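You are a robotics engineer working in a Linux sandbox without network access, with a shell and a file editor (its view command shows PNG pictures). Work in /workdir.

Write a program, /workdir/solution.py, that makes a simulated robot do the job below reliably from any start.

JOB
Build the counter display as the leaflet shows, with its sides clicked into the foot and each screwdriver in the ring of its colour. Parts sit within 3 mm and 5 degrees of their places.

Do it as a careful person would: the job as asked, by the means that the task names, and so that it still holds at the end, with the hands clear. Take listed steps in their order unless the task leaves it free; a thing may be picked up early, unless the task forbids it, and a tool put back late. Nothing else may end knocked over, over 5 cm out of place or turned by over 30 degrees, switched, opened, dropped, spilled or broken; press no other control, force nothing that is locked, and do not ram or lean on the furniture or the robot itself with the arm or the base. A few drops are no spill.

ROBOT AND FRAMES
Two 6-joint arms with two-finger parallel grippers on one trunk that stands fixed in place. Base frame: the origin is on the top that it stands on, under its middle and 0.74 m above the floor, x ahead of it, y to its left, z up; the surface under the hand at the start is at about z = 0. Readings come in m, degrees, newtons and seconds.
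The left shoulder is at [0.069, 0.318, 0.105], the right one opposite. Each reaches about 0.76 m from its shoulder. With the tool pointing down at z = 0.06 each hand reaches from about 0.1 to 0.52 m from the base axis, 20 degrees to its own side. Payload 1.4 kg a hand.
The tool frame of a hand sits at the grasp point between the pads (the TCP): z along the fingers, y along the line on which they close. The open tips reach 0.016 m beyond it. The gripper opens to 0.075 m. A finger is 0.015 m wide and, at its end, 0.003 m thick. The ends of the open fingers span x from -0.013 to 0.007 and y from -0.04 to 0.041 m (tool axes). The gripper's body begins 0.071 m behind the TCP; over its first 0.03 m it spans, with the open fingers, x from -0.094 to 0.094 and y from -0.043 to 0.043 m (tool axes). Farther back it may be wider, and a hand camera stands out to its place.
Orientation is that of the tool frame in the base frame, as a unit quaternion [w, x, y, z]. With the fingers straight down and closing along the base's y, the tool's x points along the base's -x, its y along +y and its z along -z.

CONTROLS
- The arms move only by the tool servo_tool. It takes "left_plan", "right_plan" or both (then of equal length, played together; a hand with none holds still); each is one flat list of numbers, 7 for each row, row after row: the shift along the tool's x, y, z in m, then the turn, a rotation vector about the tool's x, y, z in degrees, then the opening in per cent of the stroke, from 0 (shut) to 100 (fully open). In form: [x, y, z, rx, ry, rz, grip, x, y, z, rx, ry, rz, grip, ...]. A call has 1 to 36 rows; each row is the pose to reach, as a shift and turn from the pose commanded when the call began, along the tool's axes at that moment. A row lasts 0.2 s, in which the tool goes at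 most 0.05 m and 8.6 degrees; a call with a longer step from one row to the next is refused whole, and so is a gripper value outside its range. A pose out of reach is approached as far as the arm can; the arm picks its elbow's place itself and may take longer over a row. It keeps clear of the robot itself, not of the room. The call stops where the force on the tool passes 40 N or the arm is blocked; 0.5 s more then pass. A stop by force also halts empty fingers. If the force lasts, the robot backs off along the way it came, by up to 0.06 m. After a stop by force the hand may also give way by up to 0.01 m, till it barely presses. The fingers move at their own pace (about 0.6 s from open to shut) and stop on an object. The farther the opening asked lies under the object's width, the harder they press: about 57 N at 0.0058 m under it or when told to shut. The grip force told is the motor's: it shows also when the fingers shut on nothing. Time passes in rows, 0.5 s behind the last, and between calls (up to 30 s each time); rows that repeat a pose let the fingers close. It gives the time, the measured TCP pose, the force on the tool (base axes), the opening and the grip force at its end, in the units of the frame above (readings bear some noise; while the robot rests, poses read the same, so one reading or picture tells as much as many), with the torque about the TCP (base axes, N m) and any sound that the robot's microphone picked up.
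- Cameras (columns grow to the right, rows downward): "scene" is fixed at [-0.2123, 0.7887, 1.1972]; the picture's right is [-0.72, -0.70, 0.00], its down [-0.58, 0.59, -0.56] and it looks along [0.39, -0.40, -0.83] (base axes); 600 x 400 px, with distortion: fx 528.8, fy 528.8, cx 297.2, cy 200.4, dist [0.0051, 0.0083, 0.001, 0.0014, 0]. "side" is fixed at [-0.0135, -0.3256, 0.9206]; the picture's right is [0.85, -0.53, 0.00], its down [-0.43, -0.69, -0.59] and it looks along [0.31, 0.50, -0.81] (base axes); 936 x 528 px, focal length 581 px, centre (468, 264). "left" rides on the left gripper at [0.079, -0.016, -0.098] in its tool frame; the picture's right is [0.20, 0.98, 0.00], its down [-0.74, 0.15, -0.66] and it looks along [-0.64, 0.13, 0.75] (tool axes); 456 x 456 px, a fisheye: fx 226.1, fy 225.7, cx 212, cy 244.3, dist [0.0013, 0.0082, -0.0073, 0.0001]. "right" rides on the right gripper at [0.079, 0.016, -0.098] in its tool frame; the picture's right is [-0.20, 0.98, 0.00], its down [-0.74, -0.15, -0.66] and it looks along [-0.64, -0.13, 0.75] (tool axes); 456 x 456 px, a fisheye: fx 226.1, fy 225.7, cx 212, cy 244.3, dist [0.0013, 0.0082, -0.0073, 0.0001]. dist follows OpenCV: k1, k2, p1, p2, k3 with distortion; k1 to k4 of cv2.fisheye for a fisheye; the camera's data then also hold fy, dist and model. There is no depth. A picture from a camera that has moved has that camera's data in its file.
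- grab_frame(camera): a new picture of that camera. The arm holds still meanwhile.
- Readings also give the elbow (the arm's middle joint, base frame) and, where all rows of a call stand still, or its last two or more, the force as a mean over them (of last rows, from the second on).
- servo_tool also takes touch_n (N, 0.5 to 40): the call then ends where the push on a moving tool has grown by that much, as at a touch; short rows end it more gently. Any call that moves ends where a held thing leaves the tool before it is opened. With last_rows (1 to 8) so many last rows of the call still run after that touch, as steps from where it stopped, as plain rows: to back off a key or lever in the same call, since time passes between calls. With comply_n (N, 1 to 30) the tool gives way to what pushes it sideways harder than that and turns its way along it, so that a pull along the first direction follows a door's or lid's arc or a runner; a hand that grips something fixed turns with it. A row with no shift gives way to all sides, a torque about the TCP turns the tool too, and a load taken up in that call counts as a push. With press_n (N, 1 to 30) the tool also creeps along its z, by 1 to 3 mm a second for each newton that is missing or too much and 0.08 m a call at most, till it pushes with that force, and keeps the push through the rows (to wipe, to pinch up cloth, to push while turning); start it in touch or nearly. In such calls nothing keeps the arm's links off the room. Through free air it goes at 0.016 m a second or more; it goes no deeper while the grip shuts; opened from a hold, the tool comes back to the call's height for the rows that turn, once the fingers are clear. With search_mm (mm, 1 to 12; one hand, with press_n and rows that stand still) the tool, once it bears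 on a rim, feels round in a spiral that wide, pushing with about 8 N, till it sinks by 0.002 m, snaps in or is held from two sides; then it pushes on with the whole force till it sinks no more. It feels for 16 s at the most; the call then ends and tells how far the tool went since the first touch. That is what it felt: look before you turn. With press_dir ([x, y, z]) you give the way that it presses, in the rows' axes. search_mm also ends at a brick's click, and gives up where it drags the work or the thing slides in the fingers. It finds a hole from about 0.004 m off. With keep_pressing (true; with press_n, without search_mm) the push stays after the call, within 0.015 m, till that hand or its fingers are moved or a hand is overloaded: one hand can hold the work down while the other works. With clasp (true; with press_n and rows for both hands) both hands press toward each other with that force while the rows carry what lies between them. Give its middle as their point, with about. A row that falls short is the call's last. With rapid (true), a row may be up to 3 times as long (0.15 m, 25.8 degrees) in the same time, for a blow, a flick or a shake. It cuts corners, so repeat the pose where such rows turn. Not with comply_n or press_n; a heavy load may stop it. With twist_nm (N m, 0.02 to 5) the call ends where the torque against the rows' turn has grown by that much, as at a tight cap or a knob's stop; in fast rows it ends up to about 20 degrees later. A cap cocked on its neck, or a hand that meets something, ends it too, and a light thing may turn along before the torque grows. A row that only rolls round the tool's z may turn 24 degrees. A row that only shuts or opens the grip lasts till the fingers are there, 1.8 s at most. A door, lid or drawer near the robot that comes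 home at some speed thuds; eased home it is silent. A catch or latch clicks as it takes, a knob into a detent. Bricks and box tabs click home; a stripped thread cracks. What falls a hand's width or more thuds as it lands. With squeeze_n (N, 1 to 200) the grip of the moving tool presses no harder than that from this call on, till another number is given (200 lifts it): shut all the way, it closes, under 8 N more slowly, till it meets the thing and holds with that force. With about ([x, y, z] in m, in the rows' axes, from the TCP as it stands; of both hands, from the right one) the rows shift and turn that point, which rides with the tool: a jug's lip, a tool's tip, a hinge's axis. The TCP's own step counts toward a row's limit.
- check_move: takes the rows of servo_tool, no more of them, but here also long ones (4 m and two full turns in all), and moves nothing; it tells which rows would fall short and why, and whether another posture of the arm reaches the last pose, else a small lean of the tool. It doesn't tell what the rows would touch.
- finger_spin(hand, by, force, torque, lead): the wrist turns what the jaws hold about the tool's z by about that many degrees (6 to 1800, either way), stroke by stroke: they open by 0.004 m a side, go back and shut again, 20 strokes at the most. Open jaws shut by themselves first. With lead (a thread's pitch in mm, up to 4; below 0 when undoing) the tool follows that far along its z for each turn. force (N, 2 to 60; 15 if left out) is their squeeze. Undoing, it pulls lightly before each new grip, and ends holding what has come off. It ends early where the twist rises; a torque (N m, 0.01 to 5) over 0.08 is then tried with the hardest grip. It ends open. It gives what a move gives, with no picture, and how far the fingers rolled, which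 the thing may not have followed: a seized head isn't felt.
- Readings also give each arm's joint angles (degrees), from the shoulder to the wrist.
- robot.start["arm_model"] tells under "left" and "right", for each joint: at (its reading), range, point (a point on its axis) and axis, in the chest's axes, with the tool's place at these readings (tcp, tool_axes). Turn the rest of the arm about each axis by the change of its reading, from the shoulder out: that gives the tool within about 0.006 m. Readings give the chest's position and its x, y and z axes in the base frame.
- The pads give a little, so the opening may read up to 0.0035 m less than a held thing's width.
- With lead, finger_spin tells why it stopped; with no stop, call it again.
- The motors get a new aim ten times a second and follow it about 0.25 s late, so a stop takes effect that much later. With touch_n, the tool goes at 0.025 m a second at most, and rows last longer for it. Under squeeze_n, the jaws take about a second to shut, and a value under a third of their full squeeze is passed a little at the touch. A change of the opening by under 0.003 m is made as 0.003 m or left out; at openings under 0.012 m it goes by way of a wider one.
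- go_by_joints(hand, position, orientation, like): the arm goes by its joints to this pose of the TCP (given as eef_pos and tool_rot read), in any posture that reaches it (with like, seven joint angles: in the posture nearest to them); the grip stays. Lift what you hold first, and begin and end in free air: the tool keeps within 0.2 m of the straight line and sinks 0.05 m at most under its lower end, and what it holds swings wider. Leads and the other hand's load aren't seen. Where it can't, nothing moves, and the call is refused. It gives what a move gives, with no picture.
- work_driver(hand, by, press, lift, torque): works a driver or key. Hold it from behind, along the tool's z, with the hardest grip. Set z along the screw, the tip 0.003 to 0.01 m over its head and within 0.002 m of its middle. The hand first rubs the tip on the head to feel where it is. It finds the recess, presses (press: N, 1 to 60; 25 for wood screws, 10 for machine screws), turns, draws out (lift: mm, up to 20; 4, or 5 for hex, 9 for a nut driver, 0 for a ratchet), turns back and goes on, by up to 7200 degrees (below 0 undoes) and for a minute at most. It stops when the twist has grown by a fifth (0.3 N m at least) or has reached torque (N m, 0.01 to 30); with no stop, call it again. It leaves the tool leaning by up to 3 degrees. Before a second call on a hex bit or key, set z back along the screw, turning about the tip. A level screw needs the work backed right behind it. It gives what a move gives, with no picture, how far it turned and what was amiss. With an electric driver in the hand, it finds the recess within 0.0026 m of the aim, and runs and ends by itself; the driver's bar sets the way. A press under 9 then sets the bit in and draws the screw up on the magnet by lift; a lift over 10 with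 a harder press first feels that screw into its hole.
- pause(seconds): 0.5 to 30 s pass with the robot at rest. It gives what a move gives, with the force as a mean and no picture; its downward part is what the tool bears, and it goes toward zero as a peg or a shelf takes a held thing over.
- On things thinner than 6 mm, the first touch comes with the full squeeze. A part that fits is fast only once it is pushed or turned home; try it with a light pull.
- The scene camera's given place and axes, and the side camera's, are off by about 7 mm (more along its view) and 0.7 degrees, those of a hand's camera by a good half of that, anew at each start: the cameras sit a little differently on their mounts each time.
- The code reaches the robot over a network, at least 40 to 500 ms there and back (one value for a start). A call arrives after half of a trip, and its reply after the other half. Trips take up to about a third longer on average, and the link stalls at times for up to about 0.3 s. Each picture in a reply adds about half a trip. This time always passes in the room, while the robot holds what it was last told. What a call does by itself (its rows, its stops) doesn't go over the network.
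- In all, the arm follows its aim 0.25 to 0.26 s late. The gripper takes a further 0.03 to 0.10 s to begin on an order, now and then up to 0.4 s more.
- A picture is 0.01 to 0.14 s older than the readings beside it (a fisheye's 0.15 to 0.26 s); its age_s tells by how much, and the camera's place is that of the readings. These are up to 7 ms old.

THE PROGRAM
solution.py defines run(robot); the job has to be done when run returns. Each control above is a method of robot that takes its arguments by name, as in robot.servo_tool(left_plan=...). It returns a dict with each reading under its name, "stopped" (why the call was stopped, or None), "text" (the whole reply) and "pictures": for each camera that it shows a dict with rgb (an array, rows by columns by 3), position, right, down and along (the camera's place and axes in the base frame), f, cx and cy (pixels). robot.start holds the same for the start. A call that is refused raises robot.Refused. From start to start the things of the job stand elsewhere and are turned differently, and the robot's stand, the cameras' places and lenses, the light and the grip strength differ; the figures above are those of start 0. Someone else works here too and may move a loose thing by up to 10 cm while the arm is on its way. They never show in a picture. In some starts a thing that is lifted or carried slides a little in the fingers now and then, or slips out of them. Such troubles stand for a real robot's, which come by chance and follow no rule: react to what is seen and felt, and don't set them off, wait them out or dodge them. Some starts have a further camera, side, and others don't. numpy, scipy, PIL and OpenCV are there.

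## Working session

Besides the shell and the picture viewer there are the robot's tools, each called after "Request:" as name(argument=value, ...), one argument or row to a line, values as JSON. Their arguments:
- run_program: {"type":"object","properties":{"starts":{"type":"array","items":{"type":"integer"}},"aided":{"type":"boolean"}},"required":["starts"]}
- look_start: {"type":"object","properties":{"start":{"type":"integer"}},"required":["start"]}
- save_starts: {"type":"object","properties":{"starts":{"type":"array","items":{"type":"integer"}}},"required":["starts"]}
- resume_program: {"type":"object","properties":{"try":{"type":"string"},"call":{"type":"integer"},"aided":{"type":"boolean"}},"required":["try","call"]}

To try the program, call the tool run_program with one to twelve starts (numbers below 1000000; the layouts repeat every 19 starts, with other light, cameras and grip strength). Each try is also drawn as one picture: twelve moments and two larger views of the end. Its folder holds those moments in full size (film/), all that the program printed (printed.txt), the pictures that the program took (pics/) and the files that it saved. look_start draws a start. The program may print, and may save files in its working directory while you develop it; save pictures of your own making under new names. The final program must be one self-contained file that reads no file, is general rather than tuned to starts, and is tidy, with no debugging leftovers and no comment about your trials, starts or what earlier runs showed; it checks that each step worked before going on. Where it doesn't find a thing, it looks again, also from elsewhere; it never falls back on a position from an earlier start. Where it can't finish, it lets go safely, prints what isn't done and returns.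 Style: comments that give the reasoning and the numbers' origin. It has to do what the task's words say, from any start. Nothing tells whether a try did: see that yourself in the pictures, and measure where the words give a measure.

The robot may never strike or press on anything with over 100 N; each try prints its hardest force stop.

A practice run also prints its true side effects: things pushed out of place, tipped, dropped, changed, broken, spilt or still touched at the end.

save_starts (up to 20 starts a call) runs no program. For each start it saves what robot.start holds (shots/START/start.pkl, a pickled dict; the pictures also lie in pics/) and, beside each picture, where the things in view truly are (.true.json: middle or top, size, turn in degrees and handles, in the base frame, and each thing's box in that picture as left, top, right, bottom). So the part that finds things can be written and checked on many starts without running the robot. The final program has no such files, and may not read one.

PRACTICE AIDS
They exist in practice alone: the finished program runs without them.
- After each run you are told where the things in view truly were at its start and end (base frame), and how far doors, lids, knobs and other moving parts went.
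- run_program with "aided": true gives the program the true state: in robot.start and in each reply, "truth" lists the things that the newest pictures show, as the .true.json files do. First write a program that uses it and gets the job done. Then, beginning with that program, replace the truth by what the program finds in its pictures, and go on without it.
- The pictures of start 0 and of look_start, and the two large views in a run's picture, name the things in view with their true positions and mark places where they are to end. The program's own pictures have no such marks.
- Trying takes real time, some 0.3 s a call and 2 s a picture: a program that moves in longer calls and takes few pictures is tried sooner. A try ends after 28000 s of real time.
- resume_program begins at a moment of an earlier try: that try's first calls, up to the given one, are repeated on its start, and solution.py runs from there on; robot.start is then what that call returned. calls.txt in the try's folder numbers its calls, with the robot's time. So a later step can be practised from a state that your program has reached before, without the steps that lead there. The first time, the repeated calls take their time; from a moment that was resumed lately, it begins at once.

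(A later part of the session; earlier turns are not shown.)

```bash
cd /workdir && cat src/d_planner.py src/e_robot.py
```

```text
# ---------------------------------------------------------------------------------------------
# Keeping clear of the room
# ---------------------------------------------------------------------------------------------

FAR = 0.03            # clearances beyond this don't matter
TRAVEL_GAP = 0.02     # the arm trails its aim and cuts corners by a centimetre or so
JOINT_REACH = np.array([0.35, 0.4, 0.35, 0.25, 0.17, 0.1]) * np.pi / 180   # m that the hand sweeps per degree
# Turret, upper arm and forearm as boxes (middle, half size). The robot keeps the hand's flanks farther
# from them than their size needs; check_move refuses about where these two spheres would touch.
OWN_LINKS = np.array([[(5, 0, -35), (45, 42, 70)], [(0, 0, 130), (35, 40, 150)], [(90, 0, 50), (110, 30, 40)]]) * MM
FLANKS = np.array([(-20, -87, -60, 18), (-20, 87, -60, 18)]) * MM


def fixtures(world):
    """Boxes round the trunk, and over the neighbouring work, which is not looked at: its parts are
    under 65 mm high and its leaflets stand in line with ours."""
    room = Shape()
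    room.box((-400, -55, 0), (50, 55, 900))
    room.box((700, -1500, 0), (900, 1500, 900))
    for y in (-300, 300):
        room.box((24, y - 100, 0), (96, y + 100, 8))
        room.box((25, y - 35, 0), (95, y + 35, 140))
    for near, far, height in ((world.breadth[0] / MM - 45, -1500, 65), (world.breadth[1] / MM + 130, 1500, 40)):
        room.box((130, near, 0), (700, far, height))
        room.box((540, near, 0), (700, far, 280))
    return gather([(np.eye(4), room.boxes, 0)])


class Space:
    """The free room for one arm with the given opening. `load` is a thing and its pose in the hand.
    The other arm counts as it stands or at `other_joints`, and `berth` wider."""

    def __init__(self, world, arm, width, load=None, ignore=(), others=True, other_joints=None, berth=0.0):
        self.world, self.arm = world, arm
        self.spheres = arm_spheres(width)
        camera = arm.camera.pose @ shift(z=-0.012)
        self.spheres[-1] = np.vstack([self.spheres[-1], [*camera[:3, 3], 0.022]])
        if load:
            skin = carry(load[1], load[0].shape.skin())   # it may have turned in the pads by 3 degrees
            self.spheres[-1] = np.vstack([self.spheres[-1], np.c_[skin, 0.05 * np.linalg.norm(skin, axis=1)]])
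        boxes = [fixtures(world), *(gather([(t.place(), t.shape.boxes, 0)]) for t in world.known()
                                    if not t.rides(arm) and t not in ignore)]
        for other in world.arms.values():
            if other is not arm:   # the robot keeps a hand about 65 mm from the other arm's base axis
                boxes.append((other.base[None], np.array([[0.068, 0.068, 0.105]])))
            if other is not arm and others:
                joints = other.read_joints if other_joints is None else other_joints
                lens = other.tool(joints) @ other.camera.pose @ shift(z=-0.012)
                poses, half = join(other.boxes(joints), (lens[None], np.full((1, 3), 0.025)))
                boxes.append((poses, half + berth))
        self.poses, self.half = join(*boxes)
        self.local = inverse(self.poses)
        self.bounds = (np.abs(self.poses[:, :3, :3]) @ self.half[..., None])[..., 0] + FAR

    def clearance(self, joints, low=False):
        """The least distance to anything for each posture of a stack. A low hand may skim the table."""
        links = self.arm.links(joints)
        points = np.concatenate([carry(pose, spheres[:, :3]) for pose, spheres in zip(links[1:], self.spheres)], 1)
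        radii = np.concatenate(self.spheres)[:, 3]
        out = np.minimum((points[..., 2] - radii).min(1) * (20 if low else 1), FAR)
        hand = np.vstack([self.spheres[-1], FLANKS])
        for link, (middle, half) in zip(links, OWN_LINKS):
            own = box_distance(carry(inverse(link) @ links[-1], hand[:, :3]) - middle, half) - hand[:, 3]
            out = np.minimum(out, own.min(1))
        return np.minimum(out, self.distance(points, radii))

    def distance(self, points, radii):
        """The least distance to the room's boxes for each set of spheres in a stack."""
        out = np.full(len(points), FAR)
        least, most = (points - radii[:, None]).min(1), (points + radii[:, None]).max(1)
        middles = self.poses[:, None, :3, 3]
        near = ((least < middles + self.bounds[:, None]) & (most > middles - self.bounds[:, None])).all(-1)
        for k in np.flatnonzero(near.any(1)):
            distance = box_distance(carry(self.local[k], points[near[k]]), self.half[k]) - radii
            out[near[k]] = np.minimum(out[near[k]], distance.min(1))
        return out

    def rate(self, *stages, need=0.003):
        """How safely the hand can take true poses: up to 1, and under 0 where it can't. Each stage
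        is a stack, and the worst stage counts."""
        out = np.ones(len(stages[0]))
        for tools in stages:
            for part in np.array_split(np.flatnonzero(out > 0), len(out) // 400 + 1):
                if len(part):
                    joints, room = self.arm.solve(tools[part])
                    out[part] = np.minimum(out[part], (room - 2) / 10)
                    joints, part = joints[out[part] > 0], part[out[part] > 0]
                if len(part):
                    out[part] = np.minimum(out[part], (self.clearance(joints, low=True) - need) / 0.008)
        return out

    def route(self, start, goal):
        """Postures from start to goal with free straight joint moves between them. Two trees of
        such moves grow from the ends till they meet; then the way is pulled taut."""
        ends, rng = np.array([start, goal]), self.world.rng
        gaps, room, gain = self.clearance(ends), min(self.arm.room(ends).min() - 1, 3), 0.12

        def length(steps):
            return np.linalg.norm(steps * JOINT_REACH, axis=-1)

        def advance(a, b):
            """The postures from a toward b, as far as they are free, and whether that is all the way.
            Near its ends, a way only has to gain room step by step."""
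            line = np.linspace(a, b, int(length(b - a) / 0.012) + 2)[1:]
            wanted = np.minimum((gaps - 0.002 + gain * length(line[:, None] - ends)).min(1), TRAVEL_GAP)
            free = np.logical_and.accumulate((self.clearance(line) > wanted) & (self.arm.room(line) > room))
            return line[free], free[-1]

        def grow(tree, target):
            """Each tree holds its postures, and for each the way to it from the root."""
            nodes, ways = tree
            near = length(np.array(nodes) - target).argmin()
            line, reached = advance(nodes[near], target)
            for node in line[::-1][::5][::-1]:
                nodes.append(node)
                ways.append([*ways[near], node])
            return reached

        trees = [([end], [[end]]) for end in ends]
        for k in range(4000):
            gain = 0.12 if k < 1000 else 0.04
            own, other = trees[k % 2], trees[1 - k % 2]
            if k:
                about = own[0][rng.integers(len(own[0]))] if rng.uniform() < 0.5 else start + rng.uniform() * (goal - start)
                grow(own, about + rng.normal(size=6) * rng.choice([0.3, 1, 1.6]) * [20, 20, 20, 25, 25, 35])
            if grow(other, own[0][-1]):
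                way = trees[0][1][-1] + trees[1][1][-1][-2::-1]
                break
        else:
            raise Trouble(f"no free way for the {self.arm.name} arm")
        for _ in range(100 * (len(way) > 2)):
            i, j = np.sort(rng.choice(len(way) - 1, 2, replace=False)) if len(way) > 2 else (0, 0)
            a, b = (way[n] + rng.choice([out, rng.uniform()]) * (way[n + 1] - way[n]) for n, out in ((i, 0), (j, 1)))
            shorter = [*way[:i + 1], a, b, *way[j + 1:]]
            shorter = [shorter[0], *(q for p, q in zip(shorter, shorter[1:]) if length(q - p) > 1e-9)]
            # Each corner costs a stop, which is worth about 50 mm of way.
            if (length(np.diff(shorter, axis=0)) + 0.05).sum() < (length(np.diff(way, axis=0)) + 0.05).sum() and advance(a, b)[1]:
                way = shorter
        return way
# ---------------------------------------------------------------------------------------------
# Moving and looking
# ---------------------------------------------------------------------------------------------

STROKE = 0.075
# Degrees that each joint gives per N m, measured by pressing: its motor's spring and its flex.
GIVE = np.array([0.72, 0.77, 0.87, 6.0, 6.3, 6.3])
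PARK = {"left": np.array([70.0, -35, 105, 55, 0, 0]), "right": np.array([-45.0, -35, 105, 55, 0, 0])}
TABLE = (np.array([0.0, -0.65]), np.array([0.62, 0.9]))   # the part of the table that the arms reach
SURE = 1.35   # a mark from World.find that only the thing itself gets
# Postures that keep the hand over 0.24 m high. The second set is for what the first did not show.
SWEEPS = [{"left": [(10, -25, 95, 75, 0, 0), (-25, -15, 85, 80, -20, -45), (-60, -30, 100, 80, 15, 10),
                    (25, -5, 75, 80, 25, 50), (50, -40, 103, 82, -5, -10), (80, -30, 100, 80, -20, 20)],
           "right": [(5, -35, 100, 82, 0, 0), (35, -15, 85, 80, 20, 45), (65, -5, 75, 80, -20, -20)]},
          {"left": [(100, -10, 80, 80, 0, 60), (35, 5, 65, 80, 0, -60), (-10, -45, 104, 82, 0, 0),
                    (-45, 5, 65, 80, 0, 60), (-70, -10, 80, 80, 0, -60)],
           "right": [(-20, -10, 80, 80, 0, -50), (25, -40, 103, 82, 0, 0), (50, 10, 60, 80, 0, 60)]}]


class Worker:
    def __init__(self, robot):
        self.robot, self.world = robot, World(robot.start)
        self.things, self.arms = self.world.things, self.world.arms
        self.grips = dict.fromkeys(HANDS, 100.0)
        self.sounds = ""
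        for hand in HANDS:
            self.world.fit_fingers(self.world.picture(hand, robot.start["pictures"][hand]))
        self.blank, self.orders = self.world.save(), itertools.cycle((1, -1))

    def play(self, arm, reads, grip=None, **options):
        """Sends poses, given as they would be read in free air. arm.aim is that pose for the
        present command."""
        if grip is not None:
            self.grips[arm.name] = float(np.clip(100 * grip / STROKE, 0, 100))
        for k in range(0, len(reads), 26):   # so few rows never turn by half a turn
            steps = to_step(inverse(arm.aim) @ np.array(reads[k:k + 26]))
            rows = np.c_[steps[:, :3], np.degrees(steps[:, 3:]), np.full(len(steps), self.grips[arm.name])]
            try:
                reply = self.robot.servo_tool(**{arm.name + "_plan": rows.ravel().tolist()}, **options)
            except self.robot.Refused as refusal:
                raise Trouble(f"a move was refused: {refusal}") from None
            self.sounds += str(reply.get("heard", ""))
            for each in self.arms.values():
                each.note(reply)
            if reply["stopped"]:
                arm.aim = arm.read
                raise Trouble(f"the {arm.name} arm was stopped: {reply['stopped']}")
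            arm.aim = reads[k + len(steps) - 1]

    def glide(self, arm, reads, slack, onward=False):
        """A move through free air. It teaches how far the arm comes to rest off its command, and
        counts as held up where that changes by more than the slack and what friction explains. That
        grows with the way and the reach, unless the move only goes onward with the last one."""
        far, turned = gap(np.array([arm.aim, *reads[:-1]]), np.array(reads))
        way = np.maximum(far, 0.003 * turned).sum()
        self.play(arm, reads)
        short, reach = gap(arm.aim, arm.read)[0], np.linalg.norm((arm.read - arm.base)[:2, 3])
        if short > slack + (0 if onward else min(0.6 * reach * way, 0.02)):
            self.play(arm, self.line(arm, arm.read_joints))   # takes the push off
            arm.aim = arm.read
            raise HeldUp(f"the {arm.name} arm was held up {short / MM:.0f} mm from its aim")
        # Each rest scatters by about 0.8 mm, so a short move is believed only by half.
        arm.aim = between(arm.aim, arm.read, min(1.0, 0.5 + way / 0.04))

    def line(self, arm, joints, pace=0.012):
        """Readings on the straight way to a posture. The last is repeated, as the arm follows late."""
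        goal = link_poses(arm.base, joints)[-1]
        far, turned = gap(arm.aim, goal)
        count = int(max(far, turned * 0.003) / pace) + 1
        return [*between(arm.aim, goal, np.arange(1, count + 1) / count), goal, goal]

    def posture(self, arm, tool):
        joints, room = arm.solve(tool)
        if room < -1 or not np.allclose(arm.tool(joints), tool, atol=0.003):
            raise Trouble(f"out of the {arm.name} arm's reach")
        return joints

    def move(self, arm, tool, tolerance=0.003, pace=0.012):
        """Goes straight to a true pose, then works off what friction left over."""
        for k in range(4):
            self.glide(arm, self.line(arm, self.posture(arm, tool), pace), max(2 * tolerance, 0.009), onward=k > 0)
            far, turned = gap(arm.place(), tool)
            if max(far, turned * 0.002) < tolerance:
                break

    def exert(self, arm, tool, wrench, pace):
        """Holds a true pose and exerts a force and a torque (about the base's origin). The joints
        are springs, so each is aimed beyond its place by its own share of the load; a plain aim
        along the force would tip the wrist."""
        joints = self.posture(arm, tool)
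        self.play(arm, self.line(arm, joints + GIVE * (wrench @ joint_axes(*arm.truth(joints))), pace))

    def bear(self, arm, tool, force=0.0, pace=0.004):
        """Holds a true pose and bears down with a force."""
        down = np.array([0, 0, -force])
        self.exert(arm, tool, np.r_[down, np.cross(tool[:3, 3], down)], pace)

    def held(self, arm):
        return next((thing for thing in self.world.known() if thing.parent is arm), None)

    def space(self, arm, **options):
        thing = self.held(arm)
        return Space(self.world, arm, arm.width, thing and (thing, thing.pose), **options)

    def travel(self, arm, joints):
        """Goes to a posture by a free way."""
        way, reads = self.space(arm).route(arm.read_joints, joints), self.line(arm, arm.read_joints)[:-3]
        for a, b in zip(way, way[1:]):
            poses = link_poses(arm.base, np.linspace(a, b, 20))[-1]
            far, turned = gap(poses[:-1], poses[1:])
            count = int(19 * max(far.max() / 0.036, turned.max() / 6.5) * np.pi / 2) + 1
            shares = (1 - np.cos(np.pi * np.arange(1, count + 1) / count)) / 2   # eases in and out
            reads += list(link_poses(arm.base, a + np.outer(shares, b - a))[-1])
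        self.glide(arm, reads + reads[-1:] * 2, 0.01)

    def grip(self, arm, width):
        self.play(arm, [arm.aim] * 2, width)

    def snap(self, name):
        return self.world.picture(name, self.robot.grab_frame(camera=name)["pictures"][name])

    def look(self, name, picture=None, ignore=()):
        """Fits a new picture. Gives the sights by thing; those that it doesn't bear out change nothing."""
        world, picture = self.world, picture or self.snap(name)
        things, doubted, aimed = [thing for thing in world.known() if thing.root() not in ignore], {}, False
        for thing in things:
            if thing.parent in self.arms.values():
                thing.loosen(spread(0.3, 0.3), inverse(thing.pose))
        while True:
            standing = [s.thing for s in world.sights(picture, things) if not s.thing.rides(picture.camera.parent)]
            if standing and (aimed or world.blur(picture, standing) > 4):
                world.aim(picture, standing)
            sights, cover = world.fit(picture, lambda: world.sights(picture, things), (10, 7, 5, 3, 2, 2))
            weak = [sight for sight in sights if sight.support < 0.45]
            if not weak:
                world.commit(cover)
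                break
            world.trial = np.zeros(len(world.trial))
            if not aimed and len(weak) > 0.5 * len(sights):
                aimed = True
                continue
            doubted.update({sight.thing: sight for sight in weak})
            things = [thing for thing in things if thing not in doubted]
        return picture, {**doubted, **{sight.thing: sight for sight in sights}}

    def rise(self, arm):
        """Straight up from the start, till the hand is above everything. That high, the wrist only
        reaches with the fingers tilted outward."""
        tool, yaw = arm.place(), turn(2, arm.read_joints[0])
        goal = shift(*tool[:2, 3], 0.29) @ yaw @ turn(1, -36) @ inverse(shift(*tool[:3, 3]) @ yaw) @ tool
        self.move(arm, goal, 0.02, pace=0.02)

    def discover(self, name, picture, marks):
        """Fits a picture to what is surely found, and looks in it for all else. The parts lie round
        the foot. Gives how many sure parts the picture contradicts."""
        world, foot, contradicted = self.world, self.things["foot"], 0
        sights = self.look(name, picture, [thing for thing in marks if marks[thing] <= SURE])[1]
        before = world.save()   # a false find would bend the arm's errors its way, so the unsure are only tried
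        sights = {**self.look(name, picture)[1], **sights}
        world.restore(before)
        for thing in marks:
            if thing in sights and sights[thing].support < 0.3 and sights[thing].worth.sum() > 20:
                contradicted += marks[thing] > SURE and thing.name != "leaflet"
                marks[thing] = 0
            if marks[thing] > SURE or not (picture.fisheye or thing.name in ("foot", "rest")):
                continue   # the fixed cameras are too far away for any but these two
            if thing.name == "rest":
                world.fill_rest()
            if thing is foot:
                marks[thing] = world.find(picture, thing, *TABLE, marks[thing])
            elif foot.pose is not None:
                middle = foot.place()[:2, 3]
                marks[thing] = world.find(picture, thing, np.maximum(TABLE[0], middle - 0.5),
                                          np.minimum(TABLE[1], middle + 0.5), marks[thing])
        return contradicted

    def forget(self):
        """Goes back to what was known at the start, with new readings."""
        self.world.restore(self.blank)
        for arm in self.arms.values():
            self.play(arm, [arm.aim])
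            arm.aim = arm.read

    def survey(self):
        """Finds all parts. The sweeps, with the wrists turned this way and that, also show the arms'
        errors. Each new survey runs the other way round, so as not to repeat a mistake."""
        marks, contradicted = {thing: 0 for thing in self.things.values() if thing.name not in IN_REST}, 0
        for hand, arm in self.arms.items():
            if arm.place()[2, 3] < 0.2:
                self.rise(arm)
            self.travel(arm, PARK[hand])
        self.forget()
        order = next(self.orders)
        for name in self.world.cameras:
            if name not in HANDS:
                self.discover(name, self.snap(name), marks)
        for sweeps in SWEEPS:
            for hand in HANDS[::order]:
                for joints in sweeps[hand][::order]:
                    self.travel(self.arms[hand], np.array(joints, float))
                    picture = self.snap(hand)
                    self.world.fit_fingers(picture)
                    contradicted += self.discover(hand, picture, marks)
                self.travel(self.arms[hand], PARK[hand])
            if contradicted > 2:   # one part may have been moved and one mistaken; more point to a wrong fit of an arm
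                raise Trouble("the cameras disagree")
            if min(marks.values()) > SURE - 0.15:   # less may be a part's mere end at a picture's rim
                break
        missing = [thing.name for thing in marks if thing.pose is None and thing.name != "leaflet"]
        if missing:
            raise Trouble("not found: " + ", ".join(missing))
        across = [thing.place()[1, 3] for thing in self.world.known() if thing.name not in RINGS]
        self.world.breadth = (min(across), max(across))
```

```bash
cd /workdir && cat src/f_grasps.py
```

```text
# ---------------------------------------------------------------------------------------------
# Ways to hold each part, and the choice among them
# ---------------------------------------------------------------------------------------------

TIP_REACH, TIP_FRONT = 0.016, 0.007   # the fingers' ends in the tool's z and x
LENS = (0.079, 0, -0.098)             # the hand's camera in the tool's axes
LET_GO = 0.011                        # so much wider than a thing the fingers open to lay it down
GOOD = 0.35   # a rating (see Space.rate) that leaves room for the errors of a real grip
BUILD_X, BUILD_HEADING = 0.33, -4   # the foot's x and heading at which the arms reach all of the display best


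class Holds:
    """Tool poses in a thing's axes, each with a cost. `width` is the thing's between the pads,
    `opening` the fingers' on the way in, `lift` how far up it is free, `back` how far the hand
    draws back till the fingers are clear of it."""

    def __init__(self, poses, costs, width, opening, lift, back):
        self.poses, self.costs = poses, costs
        self.width, self.opening, self.lift, self.back = width, opening, lift, back


def tilted(degrees):
    """Fingers down, then tilted toward +x; the camera is on the side of -x."""
    return turn(1, -degrees) @ DOWN


def tip_depth(tilt):
    """How far the fingers' ends lie under the TCP."""
    return TIP_REACH * np.cos(np.radians(tilt)) + TIP_FRONT * np.abs(np.sin(np.radians(tilt)))


def foot_holds():
    """By the 15 mm wall between a slot and the end. 11 mm deep, the finger in the slot is 6 mm thick."""
    end, way, tilt = grid([-1, 1], [0, 180], [-30, -15, 0, 15, 30])
    poses = shift(0, end * 0.1225, 0.015 + tip_depth(tilt)) @ turn(2, way) @ tilted(tilt)
    return Holds(poses, np.abs(tilt) / 100, 0.015, 0.021, 0.0, 0.03)


def side_holds():
    """By the upper step, right over the tab, so that the push for the click goes straight."""
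    x, z, tilt = grid([-0.005, 0.003, 0.012, 0.02], [0.08, 0.088, 0.096], np.arange(10, 56, 5))
    costs = np.abs(tilt - 30) / 60 + np.abs(x) * 10 + (z > 0.09) * 0.15
    return Holds(shift(x, 0, z) @ tilted(tilt), costs, 0.009, 0.032, 0.03, 0.04)


def rail_holds(lower, narrow):
    """Across its width, with the tips just over the table. The lower rail ends 10 mm before the upper
    one, where a finger is 12 to 18 mm thick: it is taken less deep, with the fingers' thick backs raised.
    The narrow holds get into a gap of 10 mm, or take an end that sticks out."""
    y, way, tilt = grid(np.arange(-5 - 2 * narrow, 6 + 2 * narrow) * 0.015, [-90, 90],
                        [-5, 5, 15, 25] if lower else np.arange(-30, 41, 10))
    # Gripped a little toward the camera's far end, both slots are in the picture.
    costs = np.abs(y + 0.015 * np.sign(way)) * 8 + np.abs(tilt) / (40 if lower else 100)
    poses = shift(0, y, (0.006 if lower or narrow else 0.003) + tip_depth(tilt)) @ turn(2, way) @ tilted(tilt)
    return Holds(poses, costs, 0.04, 0.045 if narrow else 0.058, 0.025, 0.025)


def sign_holds():
    """By its upper edge or its ends. Off the middle, its weight twists it in the pads."""
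    y, z, way, tilt = grid(np.arange(-0.11, 0.111, 0.02), [0.058, 0.078, 0.098], [-90, 90], np.arange(-30, 101, 10))
    # The fingers reach at most 45 mm in over an edge, and don't lie along one.
    along = np.sign(way) * np.sin(np.radians(tilt))
    depth = np.minimum((0.11 - z) / np.maximum(np.cos(np.radians(tilt)), 1e-3), (0.13 + y * np.sign(along)) / (np.abs(along) + 1e-3))
    keep = (depth < 0.045) & ((z < 0.09) | (np.abs(tilt) < 75))
    return Holds((shift(0, y, z) @ turn(2, way) @ tilted(tilt))[keep], np.abs(y[keep]) * 3, 0.005, 0.032, 0.042, 0.06)


def astride(shape, places, opening):
    """Tool poses astride a lying driver at these places along it, with the tips 2 mm over the table.
    Beside something tall the hand also leans sideways. Gives each one's place, tilt and lean, too."""
    along, way, tilt, lean = grid(places, [0, 180], [-46, -33, -20, -10, 0, 10, 20, 27, 33, 46], [0, -13, 13, -26, 26])
    height = 0.002 + tip_depth(tilt) * np.cos(np.radians(lean)) + (opening / 2 + 0.002) * np.abs(np.sin(np.radians(lean)))
    lying = (shift(-along, 0, 0.0125) @ turn(0, lean) @ turn(1, -tilt)
             @ up((height - 0.0125) / np.cos(np.radians(tilt))) @ turn(2, way) @ DOWN)
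    return inverse(shape.stances[0][0]) @ lying, along, tilt, lean


def driver_holds(shape):
    """By the handle's thick part, across the corners that stand out as it lies. The steepest tilts
    are for the very end of an arm's reach."""
    poses, along, tilt, lean = astride(shape, [0.031] if shape.butt < 0.08 else [0.055, 0.071], 0.044)
    # The fingers should point toward the tip, so that the hand slopes down when the driver is
    # upright, and the handle should not hide the shaft from the hand's camera.
    eyes = carry(poses, LENS)
    covered = np.clip(0.0125 * eyes[:, 2] / (eyes[:, 0] - 0.0125) / shape.shaft, 0, 1)
    costs = (np.abs(tilt - 23) / 100 + np.abs(along - 0.55 * shape.butt) * 5 + np.abs(lean) / 25 + 0.5 * covered ** 2
             + (np.abs(tilt) > 40) + (np.abs(lean) > 20))
    return Holds(poses, costs, 0.027, 0.044, 0.03, 0.035)


def shaft_holds(shape):
    """For a driver whose handle lies against something: beside the thin shaft there is room for the
    fingers. They stay 2 mm off the handle, and behind the blade."""
    poses, along, tilt, lean = astride(shape, -np.arange(0.014, shape.shaft - 0.012, 0.012)[:4], 0.016)
    spheres = arm_spheres(0.016)[-1]
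    clear = (box_distance(carry(poses, spheres[:, :3]) - shape.boxes[0, 0], shape.boxes[0, 1]) - spheres[:, 3]).min(1) > 0.002
    return Holds(poses[clear], (np.abs(tilt) / 100 + np.abs(lean) / 50 - 5 * along)[clear], 0.0055, 0.016, 0.03, 0.035)


def holds_for(thing, narrow=False):
    if thing.name in DRIVERS:
        return shaft_holds(thing.shape) if narrow else driver_holds(thing.shape)
    if thing.name in RINGS:
        return rail_holds(thing.name == "two-hole rail", narrow)
    return sign_holds() if thing.name == "sign" else side_holds()


def up(height):
    return shift(z=height)


def worth(*ratings):
    """Ratings of the stages of one plan as one number: mostly the worst counts."""
    least = np.minimum.reduce(np.broadcast_arrays(*ratings))
    return np.where(least > 0, least + sum(ratings) / (2 * len(ratings)), -np.inf)


def footprint(thing, levels):
    """Points round a thing that lies on each of these level poses, just clear of what it lies on."""
    outline = np.unique(carry(thing.shape.stances[0][0], thing.shape.skin(0.02))[:, :2].round(4), axis=0)
    return carry(levels, np.c_[outline, np.full(len(outline), 0.013)])


def floor_room(world, points, ignore):
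    """The room round each set of points in a stack, the arms left aside."""
    return Space(world, world.arms["left"], 0, ignore=ignore, others=False).distance(points, np.zeros(points.shape[1]))


def free_spots(world, thing):
    """Level poses on the table where the thing could lie, the nearest first."""
    rng, count = world.rng, 1500
    level = thing.place() @ inverse(thing.shape.stances[0][0])
    here = [*level[:2, 3], heading(level[:3, 0])]
    low, high = [0.095, world.breadth[0], -np.inf], [0.48, world.breadth[1], np.inf]
    rows = np.vstack([np.clip(here + rng.normal(size=(count, 3)) * [0.05, 0.05, 20], low, high),
                      rng.uniform([*low[:2], here[2] - 180], [*high[:2], here[2] + 180], (count, 3))])
    rows = rows[np.argsort(np.linalg.norm((rows - here) * [1, 1, 0.002], axis=1))]
    levels = shift(rows[:, 0], rows[:, 1]) @ turn(2, rows[:, 2])
    return levels[floor_room(world, footprint(thing, levels), [thing]) > 0.012]


def turning_way(world):
    """A way for the foot to slide till it faces the robot: to a pivot, round it, and on to where the
    arms can build. Gives its poses, and for each loose part in that way the poses where it could lie."""
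    foot, rng, count = world.things["foot"], world.rng, 3000
    loose = [thing for thing in world.known() if thing.name in (*RINGS, *DRIVERS)]
    here = np.tile([*foot.place()[:2, 3], heading(foot.place()[:3, 0])], (count, 1))
    pivot = here + rng.normal(size=(count, 3)) * [0.04, 0.04, 0]
    end = np.minimum(pivot, 0.38) * [0, 1, 0] + [BUILD_X, 0, BUILD_HEADING] + rng.normal(size=(count, 3)) * [0.012, 0.02, 2]
    corners = [here, pivot, np.c_[pivot[:, :2], end[:, 2]], end]
    rows = np.concatenate([np.linspace(a, b, steps + 1, axis=1)[:, 1:] for a, b, steps in
                           zip(corners, corners[1:], (3, int(abs(here[0, 2]) / 10) + 1, 3))], 1)
    ways = shift(rows[..., 0], rows[..., 1]) @ turn(2, rows[..., 2])
    points = footprint(foot, ways).reshape(count, -1, 3)
    room = floor_room(world, points, [foot, *loose])
    gaps = np.array([thing.distance(points).min(1) for thing in loose])
    blocking = gaps < 0.004
    length = sum(np.linalg.norm((b - a)[:, :2], axis=1) for a, b in zip(corners, corners[1:]))
    # A part that has to be laid aside counts as much as 25 mm of room.
    scores = (np.minimum(room, np.where(blocking, FAR, gaps).min(0)) + room - 0.025 * blocking.sum(0)
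              - 0.05 * length - 0.2 * np.abs(end[:, 0] - BUILD_X) - (room < 0.004))
    spots = {thing: free_spots(world, thing) for thing in loose}
    for _ in range(40):
        best, asides = scores.argmax(), {}
        if room[best] < 0.004:
            break
        way = np.concatenate([[foot.place()], ways[best]])
        for thing, blocks in zip(loose, blocking):
            if blocks[best]:
                swept = carry(way[0] @ inverse(way), footprint(thing, spots[thing]).reshape(-1, 3))
                clear = foot.distance(swept).min(0).reshape(len(spots[thing]), -1).min(1, initial=FAR) > 0.015
                asides[thing] = spots[thing][clear][:30] @ thing.shape.stances[0][0]
                scores[blocks] -= 0.003 * (not clear.any())
        if all(map(len, asides.values())):
            return way, asides
        scores[best] = -1
    raise Trouble("there is no room to turn the foot")


class Planner:
    """Rates the ways to bring one thing to one of its goals (true poses), coming down from `rise`
    over it. Where no hold serves from end to end, a panel changes hands, and a rail or a driver is
    laid down on the way and taken anew."""

    def __init__(self, world, thing, goals, rise, ignore=(), narrow=False):
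        self.world, self.thing, self.holds = world, thing, holds_for(thing, narrow)
        self.goals, self.rise, self.ignore = goals, rise, [thing, *ignore]
        self.arms = list(world.arms.values())
        self.fits = self.clear_of_itself()
        # By arm and hold: how it would do at the best of the goals.
        self.wanted = np.array([np.minimum(self.places(arm, self.holds.poses).max(1), self.fits) for arm in self.arms])

    def space(self, arm, width, **options):
        return Space(self.world, arm, width, others=False, **{"ignore": [self.thing], **options})

    def places(self, arm, holds):
        """Ratings by hold and goal."""
        tools = (self.goals @ holds[:, None]).reshape(-1, 4, 4)
        space = self.space(arm, self.holds.width + 0.008, ignore=self.ignore)
        return space.rate(up(self.rise) @ tools, tools, up(self.rise / 2) @ tools,
                          tools @ shift(z=-self.holds.back)).reshape(len(holds), -1)

    def picks(self, arm, places, holds, opening=None):
        """Ratings for taking the thing up or laying it down, by hold and place."""
        tools = (places @ holds[:, None]).reshape(-1, 4, 4)
        return self.space(arm, opening or self.holds.opening).rate(
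            tools, tools @ shift(z=-self.holds.back), up(self.holds.lift) @ tools, need=0.001).reshape(len(holds), -1)

    def clear_of_itself(self):
        """Ratings of the room between the hand's body and the thing, by hold."""
        spheres = self.space(self.arms[0], self.holds.opening).spheres[-1]
        spheres, boxes = spheres[spheres[:, 2] < -0.07], self.thing.shape.boxes
        points = carry(self.holds.poses, spheres[:, :3])[:, :, None] - boxes[:, 0]
        return np.minimum(((box_distance(points, boxes[:, 1]).min(2) - spheres[:, 3]).min(1) - 0.002) / 0.008, 1)

    def pick(self):
        """The arm and hold to take the thing with. Holds like those tried before come last."""
        holds, costs = self.holds, np.tile(self.holds.costs, (len(self.arms), 1))
        for arm, hold in self.thing.tried:
            far, turned = gap(hold, holds.poses)
            costs[self.arms.index(arm)] += 0.08 + 0.25 * np.exp(-(far / 0.03) ** 2 - (turned / 15) ** 2)
        picks = np.array([np.minimum(self.picks(arm, self.thing.place(), holds.poses)[:, 0], self.fits) for arm in self.arms])
        scores = worth(picks, self.wanted) - costs
        if self.thing.tried or np.minimum(picks, self.wanted).flat[scores.argmax()] < GOOD:
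            onward = self.relayed() if self.thing.name in IN_REST else self.set_aside(picks)
            scores = np.maximum(scores, worth(picks, onward) - costs - 0.6)
        if not np.isfinite(scores.max()):
            raise Trouble(f"no hand can take the {self.thing.name} where it is")
        arm, hold = np.unravel_index(scores.argmax(), scores.shape)
        return self.arms[arm], holds.poses[hold]

    def set_aside(self, picks):
        """Ratings by arm and hold for laying the thing on a better spot."""
        spots, ratings = self.spots()
        onward = np.zeros(picks.shape)
        for k, arm in enumerate(self.arms):
            best = np.argsort(self.holds.costs - worth(picks[k]))[:20]
            onward[k, best] = np.minimum(self.picks(arm, spots, self.holds.poses[best]), ratings).max(1, initial=0)
        return onward

    def spots(self):
        """Free places on the table and on the rest, each rated by how well the thing could go on from there."""
        world, thing, holds, rng = self.world, self.thing, self.holds, self.world.rng
        on_rest = (world.things["rest"].place() @ shift(rng.uniform(-0.06, 0.06, 60), rng.uniform(-0.03, 0.06, 60), REST_TOP * MM)
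                   @ turn(2, rng.choice([0, 180], 60) + rng.uniform(-20, 20, 60)))
        on_table = free_spots(world, thing)
        spots = np.concatenate([on_table[::len(on_table) // 250 + 1],
                                on_rest[floor_room(world, footprint(thing, on_rest), [thing]) > 0.012]]) @ thing.shape.stances[0][0]
        ratings = np.zeros(len(spots))
        for arm, wanted in zip(self.arms, self.wanted):
            best = np.argsort(holds.costs - worth(wanted))[:12]
            picks = np.minimum(self.picks(arm, spots, holds.poses[best]), wanted[best, None])
            ratings = np.maximum(ratings, (picks / (1 + 0.7 * holds.costs[best, None])).max(0))
        order = np.argsort(-ratings)[:100]
        return spots[order], ratings[order]

    def spot(self):
        """Where the hand that holds the thing should lay it down."""
        (spots, ratings), arm = self.spots(), self.thing.parent
        # If the thing has slid deeper between the fingers, it drops the last millimetres.
        scores = worth(self.picks(arm, up(0.005) @ spots, inverse(self.thing.pose)[None], arm.width + LET_GO)[0],
                       np.maximum(ratings, 0.01))
        if not len(spots) or not np.isfinite(scores.max()):
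            raise Trouble(f"no place to lay the {self.thing.name} down")
        return spots[scores.argmax()]

    def relayed(self):
        """Ratings by arm and hold for bringing the thing to a goal through one or two changes of hand."""
        holds = self.holds
        apart = np.minimum(hands_apart(holds.poses, holds.poses), self.fits) * (1 - 0.5 * holds.costs)
        once = np.minimum(apart, self.wanted[::-1, None]).max(2)
        return np.maximum(once, 0.6 * np.minimum(apart, once[::-1, None]).max(2))

    def meeting(self, giver, taker):
        """The posture in which one hand should hold the thing out, and the other's hold."""
        world, holds, k = self.world, self.holds, self.arms.index(taker)
        given = inverse(self.thing.pose)
        onward = np.maximum(self.wanted[k], 0.6 * self.relayed()[k])
        scores = worth(onward, self.fits, hands_apart(given[None], holds.poses)[0]) - holds.costs
        centre = np.array([0.32, 0, 0.28])
        postures = postures_toward(giver, centre, 40000)
        poses = giver.tool(postures) @ self.thing.pose
        middles = carry(poses, self.thing.shape.boxes[:, 0].mean(0))
        keep = np.flatnonzero((np.abs(middles - centre) < [0.12, 0.18, 0.12]).all(1))[:1500]
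        stages = [poses[keep] @ given @ shift(z=-back) for back in (0, holds.back)]
        keep = keep[self.space(giver, holds.opening, load=(self.thing, self.thing.pose)).rate(*stages, need=0.02) > 0.8]
        for hold in holds.poses[np.argsort(-scores)[:min(30, np.isfinite(scores).sum())]]:
            stages = [poses[keep] @ hold @ shift(z=-back) for back in (0, holds.back + 0.02)]
            rated = self.space(taker, holds.opening).rate(*stages, need=0.02)
            for j in np.argsort(-rated)[:min(6, (rated > 0.8).sum())]:
                space = Space(world, taker, holds.opening, other_joints=postures[keep[j]], ignore=[self.thing])
                if space.rate(*(stage[[j]] for stage in stages), need=0.008)[0] > 0.5:
                    return postures[keep[j]], hold
        raise Trouble(f"no way to hand the {self.thing.name} over")


def hands_apart(first, second):
    """Ratings of the room between two hands on one panel, for each pair of holds."""
    x, z, radii = np.array([(-2, 4, 15), (-15, -22, 24), (-30, -48, 36), (-72, -72, 28), (-15, -80, 26),
                            (-44, -120, 33), (-44, -166, 38), (30, -126, 15), (79, -105, 30)]).T * MM
    centres = np.c_[x, 0 * x, z]
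    points = carry(second, centres).astype(np.float32)
    gaps = [(np.linalg.norm(points[:, :, None] - own, axis=-1) - radii - radii[:, None]).min((1, 2))
            for own in carry(first, centres).astype(np.float32)]
    # The wrists can't turn far enough for hands that point right at each other.
    facing = np.degrees(np.arccos(np.clip(first[:, :3, 2] @ second[:, :3, 2].T, -1, 1)))
    return np.minimum(np.minimum((np.array(gaps) - 0.015) / 0.025, (135 - facing) / 25), 1)


def postures_toward(arm, point, count):
    """Random postures, clear of the joints' limits, that reach roughly toward a point."""
    joints = arm.world.rng.uniform([-55, -40, 30, -40, -60, -100], [55, 70, 140, 80, 60, 100], (count, 6))
    joints[:, 0] += heading(point - arm.base[:3, 3])
    return joints[arm.room(joints) > 6]


def plan_view(world, arm, points, facing, others=(None,)):
    """A posture from which the hand's camera shows the points from near by, as nearly against the
    direction `facing` as it can, and clear of these postures of the other arm. Gives a score, too."""
    spaces = [Space(world, arm, arm.width, other_joints=joints, berth=0.01) for joints in others]
    room = join(*(other.boxes() for other in world.arms.values() if other is not arm), world.boxes())
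    joints, views = postures_toward(arm, points.mean(0), 20000), [(0, arm.read_joints)]
    for scatter in (8, 4, 0):
        eyes = arm.tool(joints) @ arm.camera.pose
        local = carry(inverse(eyes), points)
        distance = np.linalg.norm(local, axis=-1)
        square = np.clip(unit(eyes[:, :3, 3] - points.mean(0)) @ facing, 0, 0.9)
        scores = square ** 2 / np.maximum(distance.mean(1), 0.2) * ((local[..., 2] / distance).min(1) > 0.68)
        best = np.argsort(-scores * (arm.room(joints) > 6))[:800]
        for space in spaces:
            best = best[space.clearance(joints[best]) > FAR - MM]
        views += [(scores[k] * (1 - hidden(eyes[k, :3, 3], points, join(room, arm.boxes(joints[k]))).mean()) ** 4, joints[k])
                  for k in best[:120]]
        views.sort(key=lambda view: -view[0])
        joints = np.repeat([view[1] for view in views[:10]], 200, 0)
        joints = joints + scatter * world.rng.normal(size=joints.shape)
    return views[0]
```

```bash
cd /workdir && cat src/g_handling.py
```

```text
# ---------------------------------------------------------------------------------------------
# Taking and placing parts
# ---------------------------------------------------------------------------------------------

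SLIDE = spread((4.5, 0.6, 4.5), (1.2, 4.5, 1.2))   # in the tool's axes: a held thing slides along the pads
EMPTY = 0.002   # shut fingers read less than this; on the thinnest part they read 0.004 m


class Handler(Worker):
    def park(self, arm):
        if np.abs(arm.read_joints - PARK[arm.name]).max() > 5:
            self.travel(arm, PARK[arm.name])

    def other(self, arm):
        return next(each for each in self.arms.values() if each is not arm)

    def go(self, arm, tool):
        self.travel(arm, self.posture(arm, tool))

    def watch(self, arm, *wanted):
        """Looks, and follows what has been moved on the table: the wanted things, or what they stand
        on, and whatever else is not where it was."""
        picture, sights = self.look(arm.name)
        roots = [thing.root() for thing in wanted]
        roots += [thing.root() for thing, sight in sights.items()
                  if sight.share > 0.4 and borne_out(sights.values(), thing.root()) < 0.55]
        moved = [root for root in dict.fromkeys(roots) if root.shape and root.name != "leaflet"
                 and self.world.find_near(picture, root, sights.values())]
        return self.look(arm.name, picture) if moved else (picture, sights)

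    def viewpoints(self, *targets):
        """Brings the empty hands, the best view first, to where they see one of the targets (points
        and the direction that they face). Yields the arm and the target's number each time."""
        views = [(*plan_view(self.world, arm, *target), arm, k)
                 for arm in self.arms.values() if not self.held(arm) for k, target in enumerate(targets)]
        for score, joints, arm, k in sorted(views, key=lambda view: -view[0]):
            if score > 0:
                self.park(self.other(arm))
                self.travel(arm, joints)
                yield arm, k

    def examine(self, arms, thing, sigma, about=np.eye(4)):
        """Looks with each of these hands at a thing that may be off by `sigma` about a frame in its
        axes. Gives the sights of each picture."""
        def looks(pictures):
            for arm, picture in zip(arms, pictures):
                if thing.parent in self.arms.values() and not (thing.shape.flat and thing.parent is arm):
                    thing.loosen(sigma / 3, about)
                yield self.look(arm.name, picture) if picture else self.watch(arm)

        views = list(looks([None] * len(arms)))
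        own = [sights[thing] for _, sights in views if thing in sights and not sights[thing].edge_on]
        if own and self.world.refit(own, sigma, about):
            views = list(looks([picture for picture, _ in views]))
        return [sights.values() for _, sights in views]

    def inspect(self, arm, *helpers):
        """Looks at a held thing, which may have slid in the pads, and at what lies round it. The
        hand's own camera sees the pads edge-on, so a helping hand's has the last word."""
        thing = self.held(arm)
        if arm.width < EMPTY:
            raise Trouble(f"the {thing.name} is not in the hand")
        return self.examine([arm, *helpers], thing, SLIDE, inverse(thing.pose))

    def search(self, thing):
        """Looks for a missing thing with the fixed cameras and from above, first from the postures
        nearest to where it was."""
        last, mark = thing.lost[:3, 3], 0
        views = [(self.arms[hand], np.array(joints, float)) for sweeps in SWEEPS for hand in HANDS for joints in sweeps[hand]]

        def off_centre(view):
            eye = view[0].tool(view[1]) @ view[0].camera.pose
            local = carry(inverse(eye), last)
            return np.linalg.norm(local) * (2 - unit(local)[2]) ** 3

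        for name in self.world.cameras:
            if name not in HANDS and thing.name not in DRIVERS:
                mark = self.world.find(self.look(name)[0], thing, *TABLE, mark)
        for arm, joints in sorted(views, key=off_centre):
            if not self.held(arm) and self.space(arm, others=False).clearance(joints[None])[0] > TRAVEL_GAP:
                self.park(self.other(arm))
                self.travel(arm, joints)
                found = self.world.find(self.watch(arm)[0], thing, *TABLE, mark)
                if found > SURE or found == mark > 0:
                    return
                mark = found
        if thing.lost is not None:
            raise Trouble(f"the {thing.name} is nowhere to be seen")

    def reach(self, arm, thing, hold, holds):
        """Brings the open fingers round a thing, with a look at each stage. Gives up, with False,
        if the thing turns out to lie elsewhere."""
        planned = thing.place()

        def tool(back):
            return thing.place() @ hold @ shift(z=-back)

        self.grip(arm, holds.opening)
        far = holds.back + 0.05
        self.go(arm, tool(far if self.space(arm).rate(tool(far)[None], need=0.01)[0] > 0 else holds.back))
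        thing.loosen(spread(1, 0.5))
        if thing.parent is self.other(arm):
            self.inspect(thing.parent, arm)
        for back, last in ((holds.back, False), (0, False), (0, True)):
            if borne_out(self.watch(arm, thing)[1].values(), thing) < 0.25:
                if thing.parent is not self.other(arm):
                    thing.root().lose()
                raise Trouble(f"the {thing.name} is not where it was")
            moved, turned = gap(planned, thing.place())
            if moved > 0.015 or turned > 10:
                if last:
                    self.move(arm, arm.place() @ shift(z=-holds.back), 0.01)
                return False
            self.move(arm, tool(back), 0.0012 if last else min((holds.opening - holds.width) / 5, 0.003), pace=0.008)
        return True

    def clamp(self, arm, thing, hold, holds):
        """Shuts the fingers. They centre the thing and turn it flat to their pads."""
        slip = to_step(inverse(arm.place()) @ thing.place() @ hold) * [1, 0, 1, 0, 1, 0]
        self.grip(arm, 0)
        if arm.width < EMPTY or abs(arm.width - holds.width) > 0.004:   # the pads give up to 3.5 mm
            self.grip(arm, holds.opening)
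            raise Trouble(f"the fingers missed the {thing.name}")
        thing.reset(arm, from_step(slip) @ inverse(hold), np.zeros(6))
        thing.loosen(spread((0.5, 0.4, 0.5), (0.7, 0.5, 0.7)), inverse(thing.pose))

    def take(self, thing, planner):
        """Picks a thing up. Where the open fingers have no room, a narrow hold fetches it out to a free spot."""
        try:
            arm, hold = planner.pick()
        except Trouble:
            if thing.name in IN_REST or planner.wanted.max() <= 0:
                raise
            planner = Planner(self.world, thing, planner.spots()[0][:30], planner.holds.lift, narrow=True)
            arm, hold = planner.pick()
        self.park(self.other(arm))
        thing.tried.append((arm, hold))
        if not self.reach(arm, thing, hold, planner.holds):
            thing.tried.pop()
            return
        support = thing.parent
        self.clamp(arm, thing, hold, planner.holds)
        start = arm.place()
        try:
            self.move(arm, up(planner.holds.lift) @ start, 0.006, pace=0.006)
        except HeldUp:   # it is wedged or hooked, and to pull on would drag along what it stands in
            self.bear(arm, start)
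            thing.attach(support)
            self.grip(arm, planner.holds.opening)
            self.move(arm, start @ shift(z=-planner.holds.back), 0.005, pace=0.008)
            raise
        self.inspect(arm)

    def hand_over(self, thing, planner):
        giver, taker = thing.parent, self.other(thing.parent)
        joints, hold = planner.meeting(giver, taker)
        self.park(taker)
        self.travel(giver, joints)
        self.inspect(giver)
        if self.reach(taker, thing, hold, planner.holds):
            self.clamp(taker, thing, hold, planner.holds)
            self.grip(giver, planner.holds.opening)
            self.move(giver, giver.place() @ shift(z=-planner.holds.back - 0.02), 0.01)
            self.inspect(taker)
            self.park(giver)

    def lay_down(self, thing, spot, holds):
        """Puts a held thing on the table or on the rest."""
        arm = thing.parent

        def tool(height):
            return up(height) @ spot @ inverse(thing.pose)

        self.go(arm, tool(holds.lift))
        self.inspect(arm)
        self.move(arm, tool(0.006), pace=0.006)
        self.bear(arm, tool(-0.001), pace=0.002)
        self.grip(arm, arm.width + LET_GO)
        stance, sigma = thing.shape.stances[0]
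        thing.loosen(spread(1.5, 3))
        thing.settle(up(spot[2, 3] - stance[2, 3]) @ stance, sigma)
        self.move(arm, arm.place() @ shift(z=-holds.back), 0.005, pace=0.008)
        self.watch(arm, thing)

    def obtain(self, thing, goals, rise, ignore=()):
        """Gets a thing into a hand that can bring it to one of its goals, which a function gives, as
        they may move. Tells which."""
        for _ in range(8):
            for root in (self.things["foot"], thing.root()):
                if root.lost is not None:
                    self.search(root)
            planner = Planner(self.world, thing, goals(), rise, ignore)
            if thing.parent not in self.arms.values():
                self.take(thing, planner)
                continue
            ratings = planner.places(thing.parent, inverse(thing.pose)[None])[0]
            if ratings.max() > 0.05:
                return ratings.argmax()
            if thing.name in IN_REST:
                self.hand_over(thing, planner)
            else:
                self.lay_down(thing, planner.spot(), planner.holds)
        raise Trouble(f"found no hold that brings the {thing.name} to its place")

    def recover(self):
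        """After a trouble: notes what has left the hands, and draws them away from what they may touch."""
        for arm in self.arms.values():
            self.play(arm, [arm.aim] * 3)   # fingers that have just lost a thing take 0.6 s to shut
            thing = self.held(arm)
            if thing and arm.width < EMPTY:
                thing.lose(fallen=True)
            if not self.held(arm) and self.grips[arm.name] == 0:
                self.grip(arm, arm.width + 0.012)
            rise, back = grid([0, 0.025, 0.05], [0] if self.held(arm) else [0, 0.04])
            ways = up(rise) @ arm.place() @ shift(z=-back)
            joints, room = arm.solve(ways)
            gaps = np.minimum(self.space(arm).clearance(joints), 0.015) - 0.01 * (rise + back)
            best = np.argmax(np.where(room > 0, gaps, -1))
            if best:
                self.move(arm, ways[best], 0.012, pace=0.006)
```

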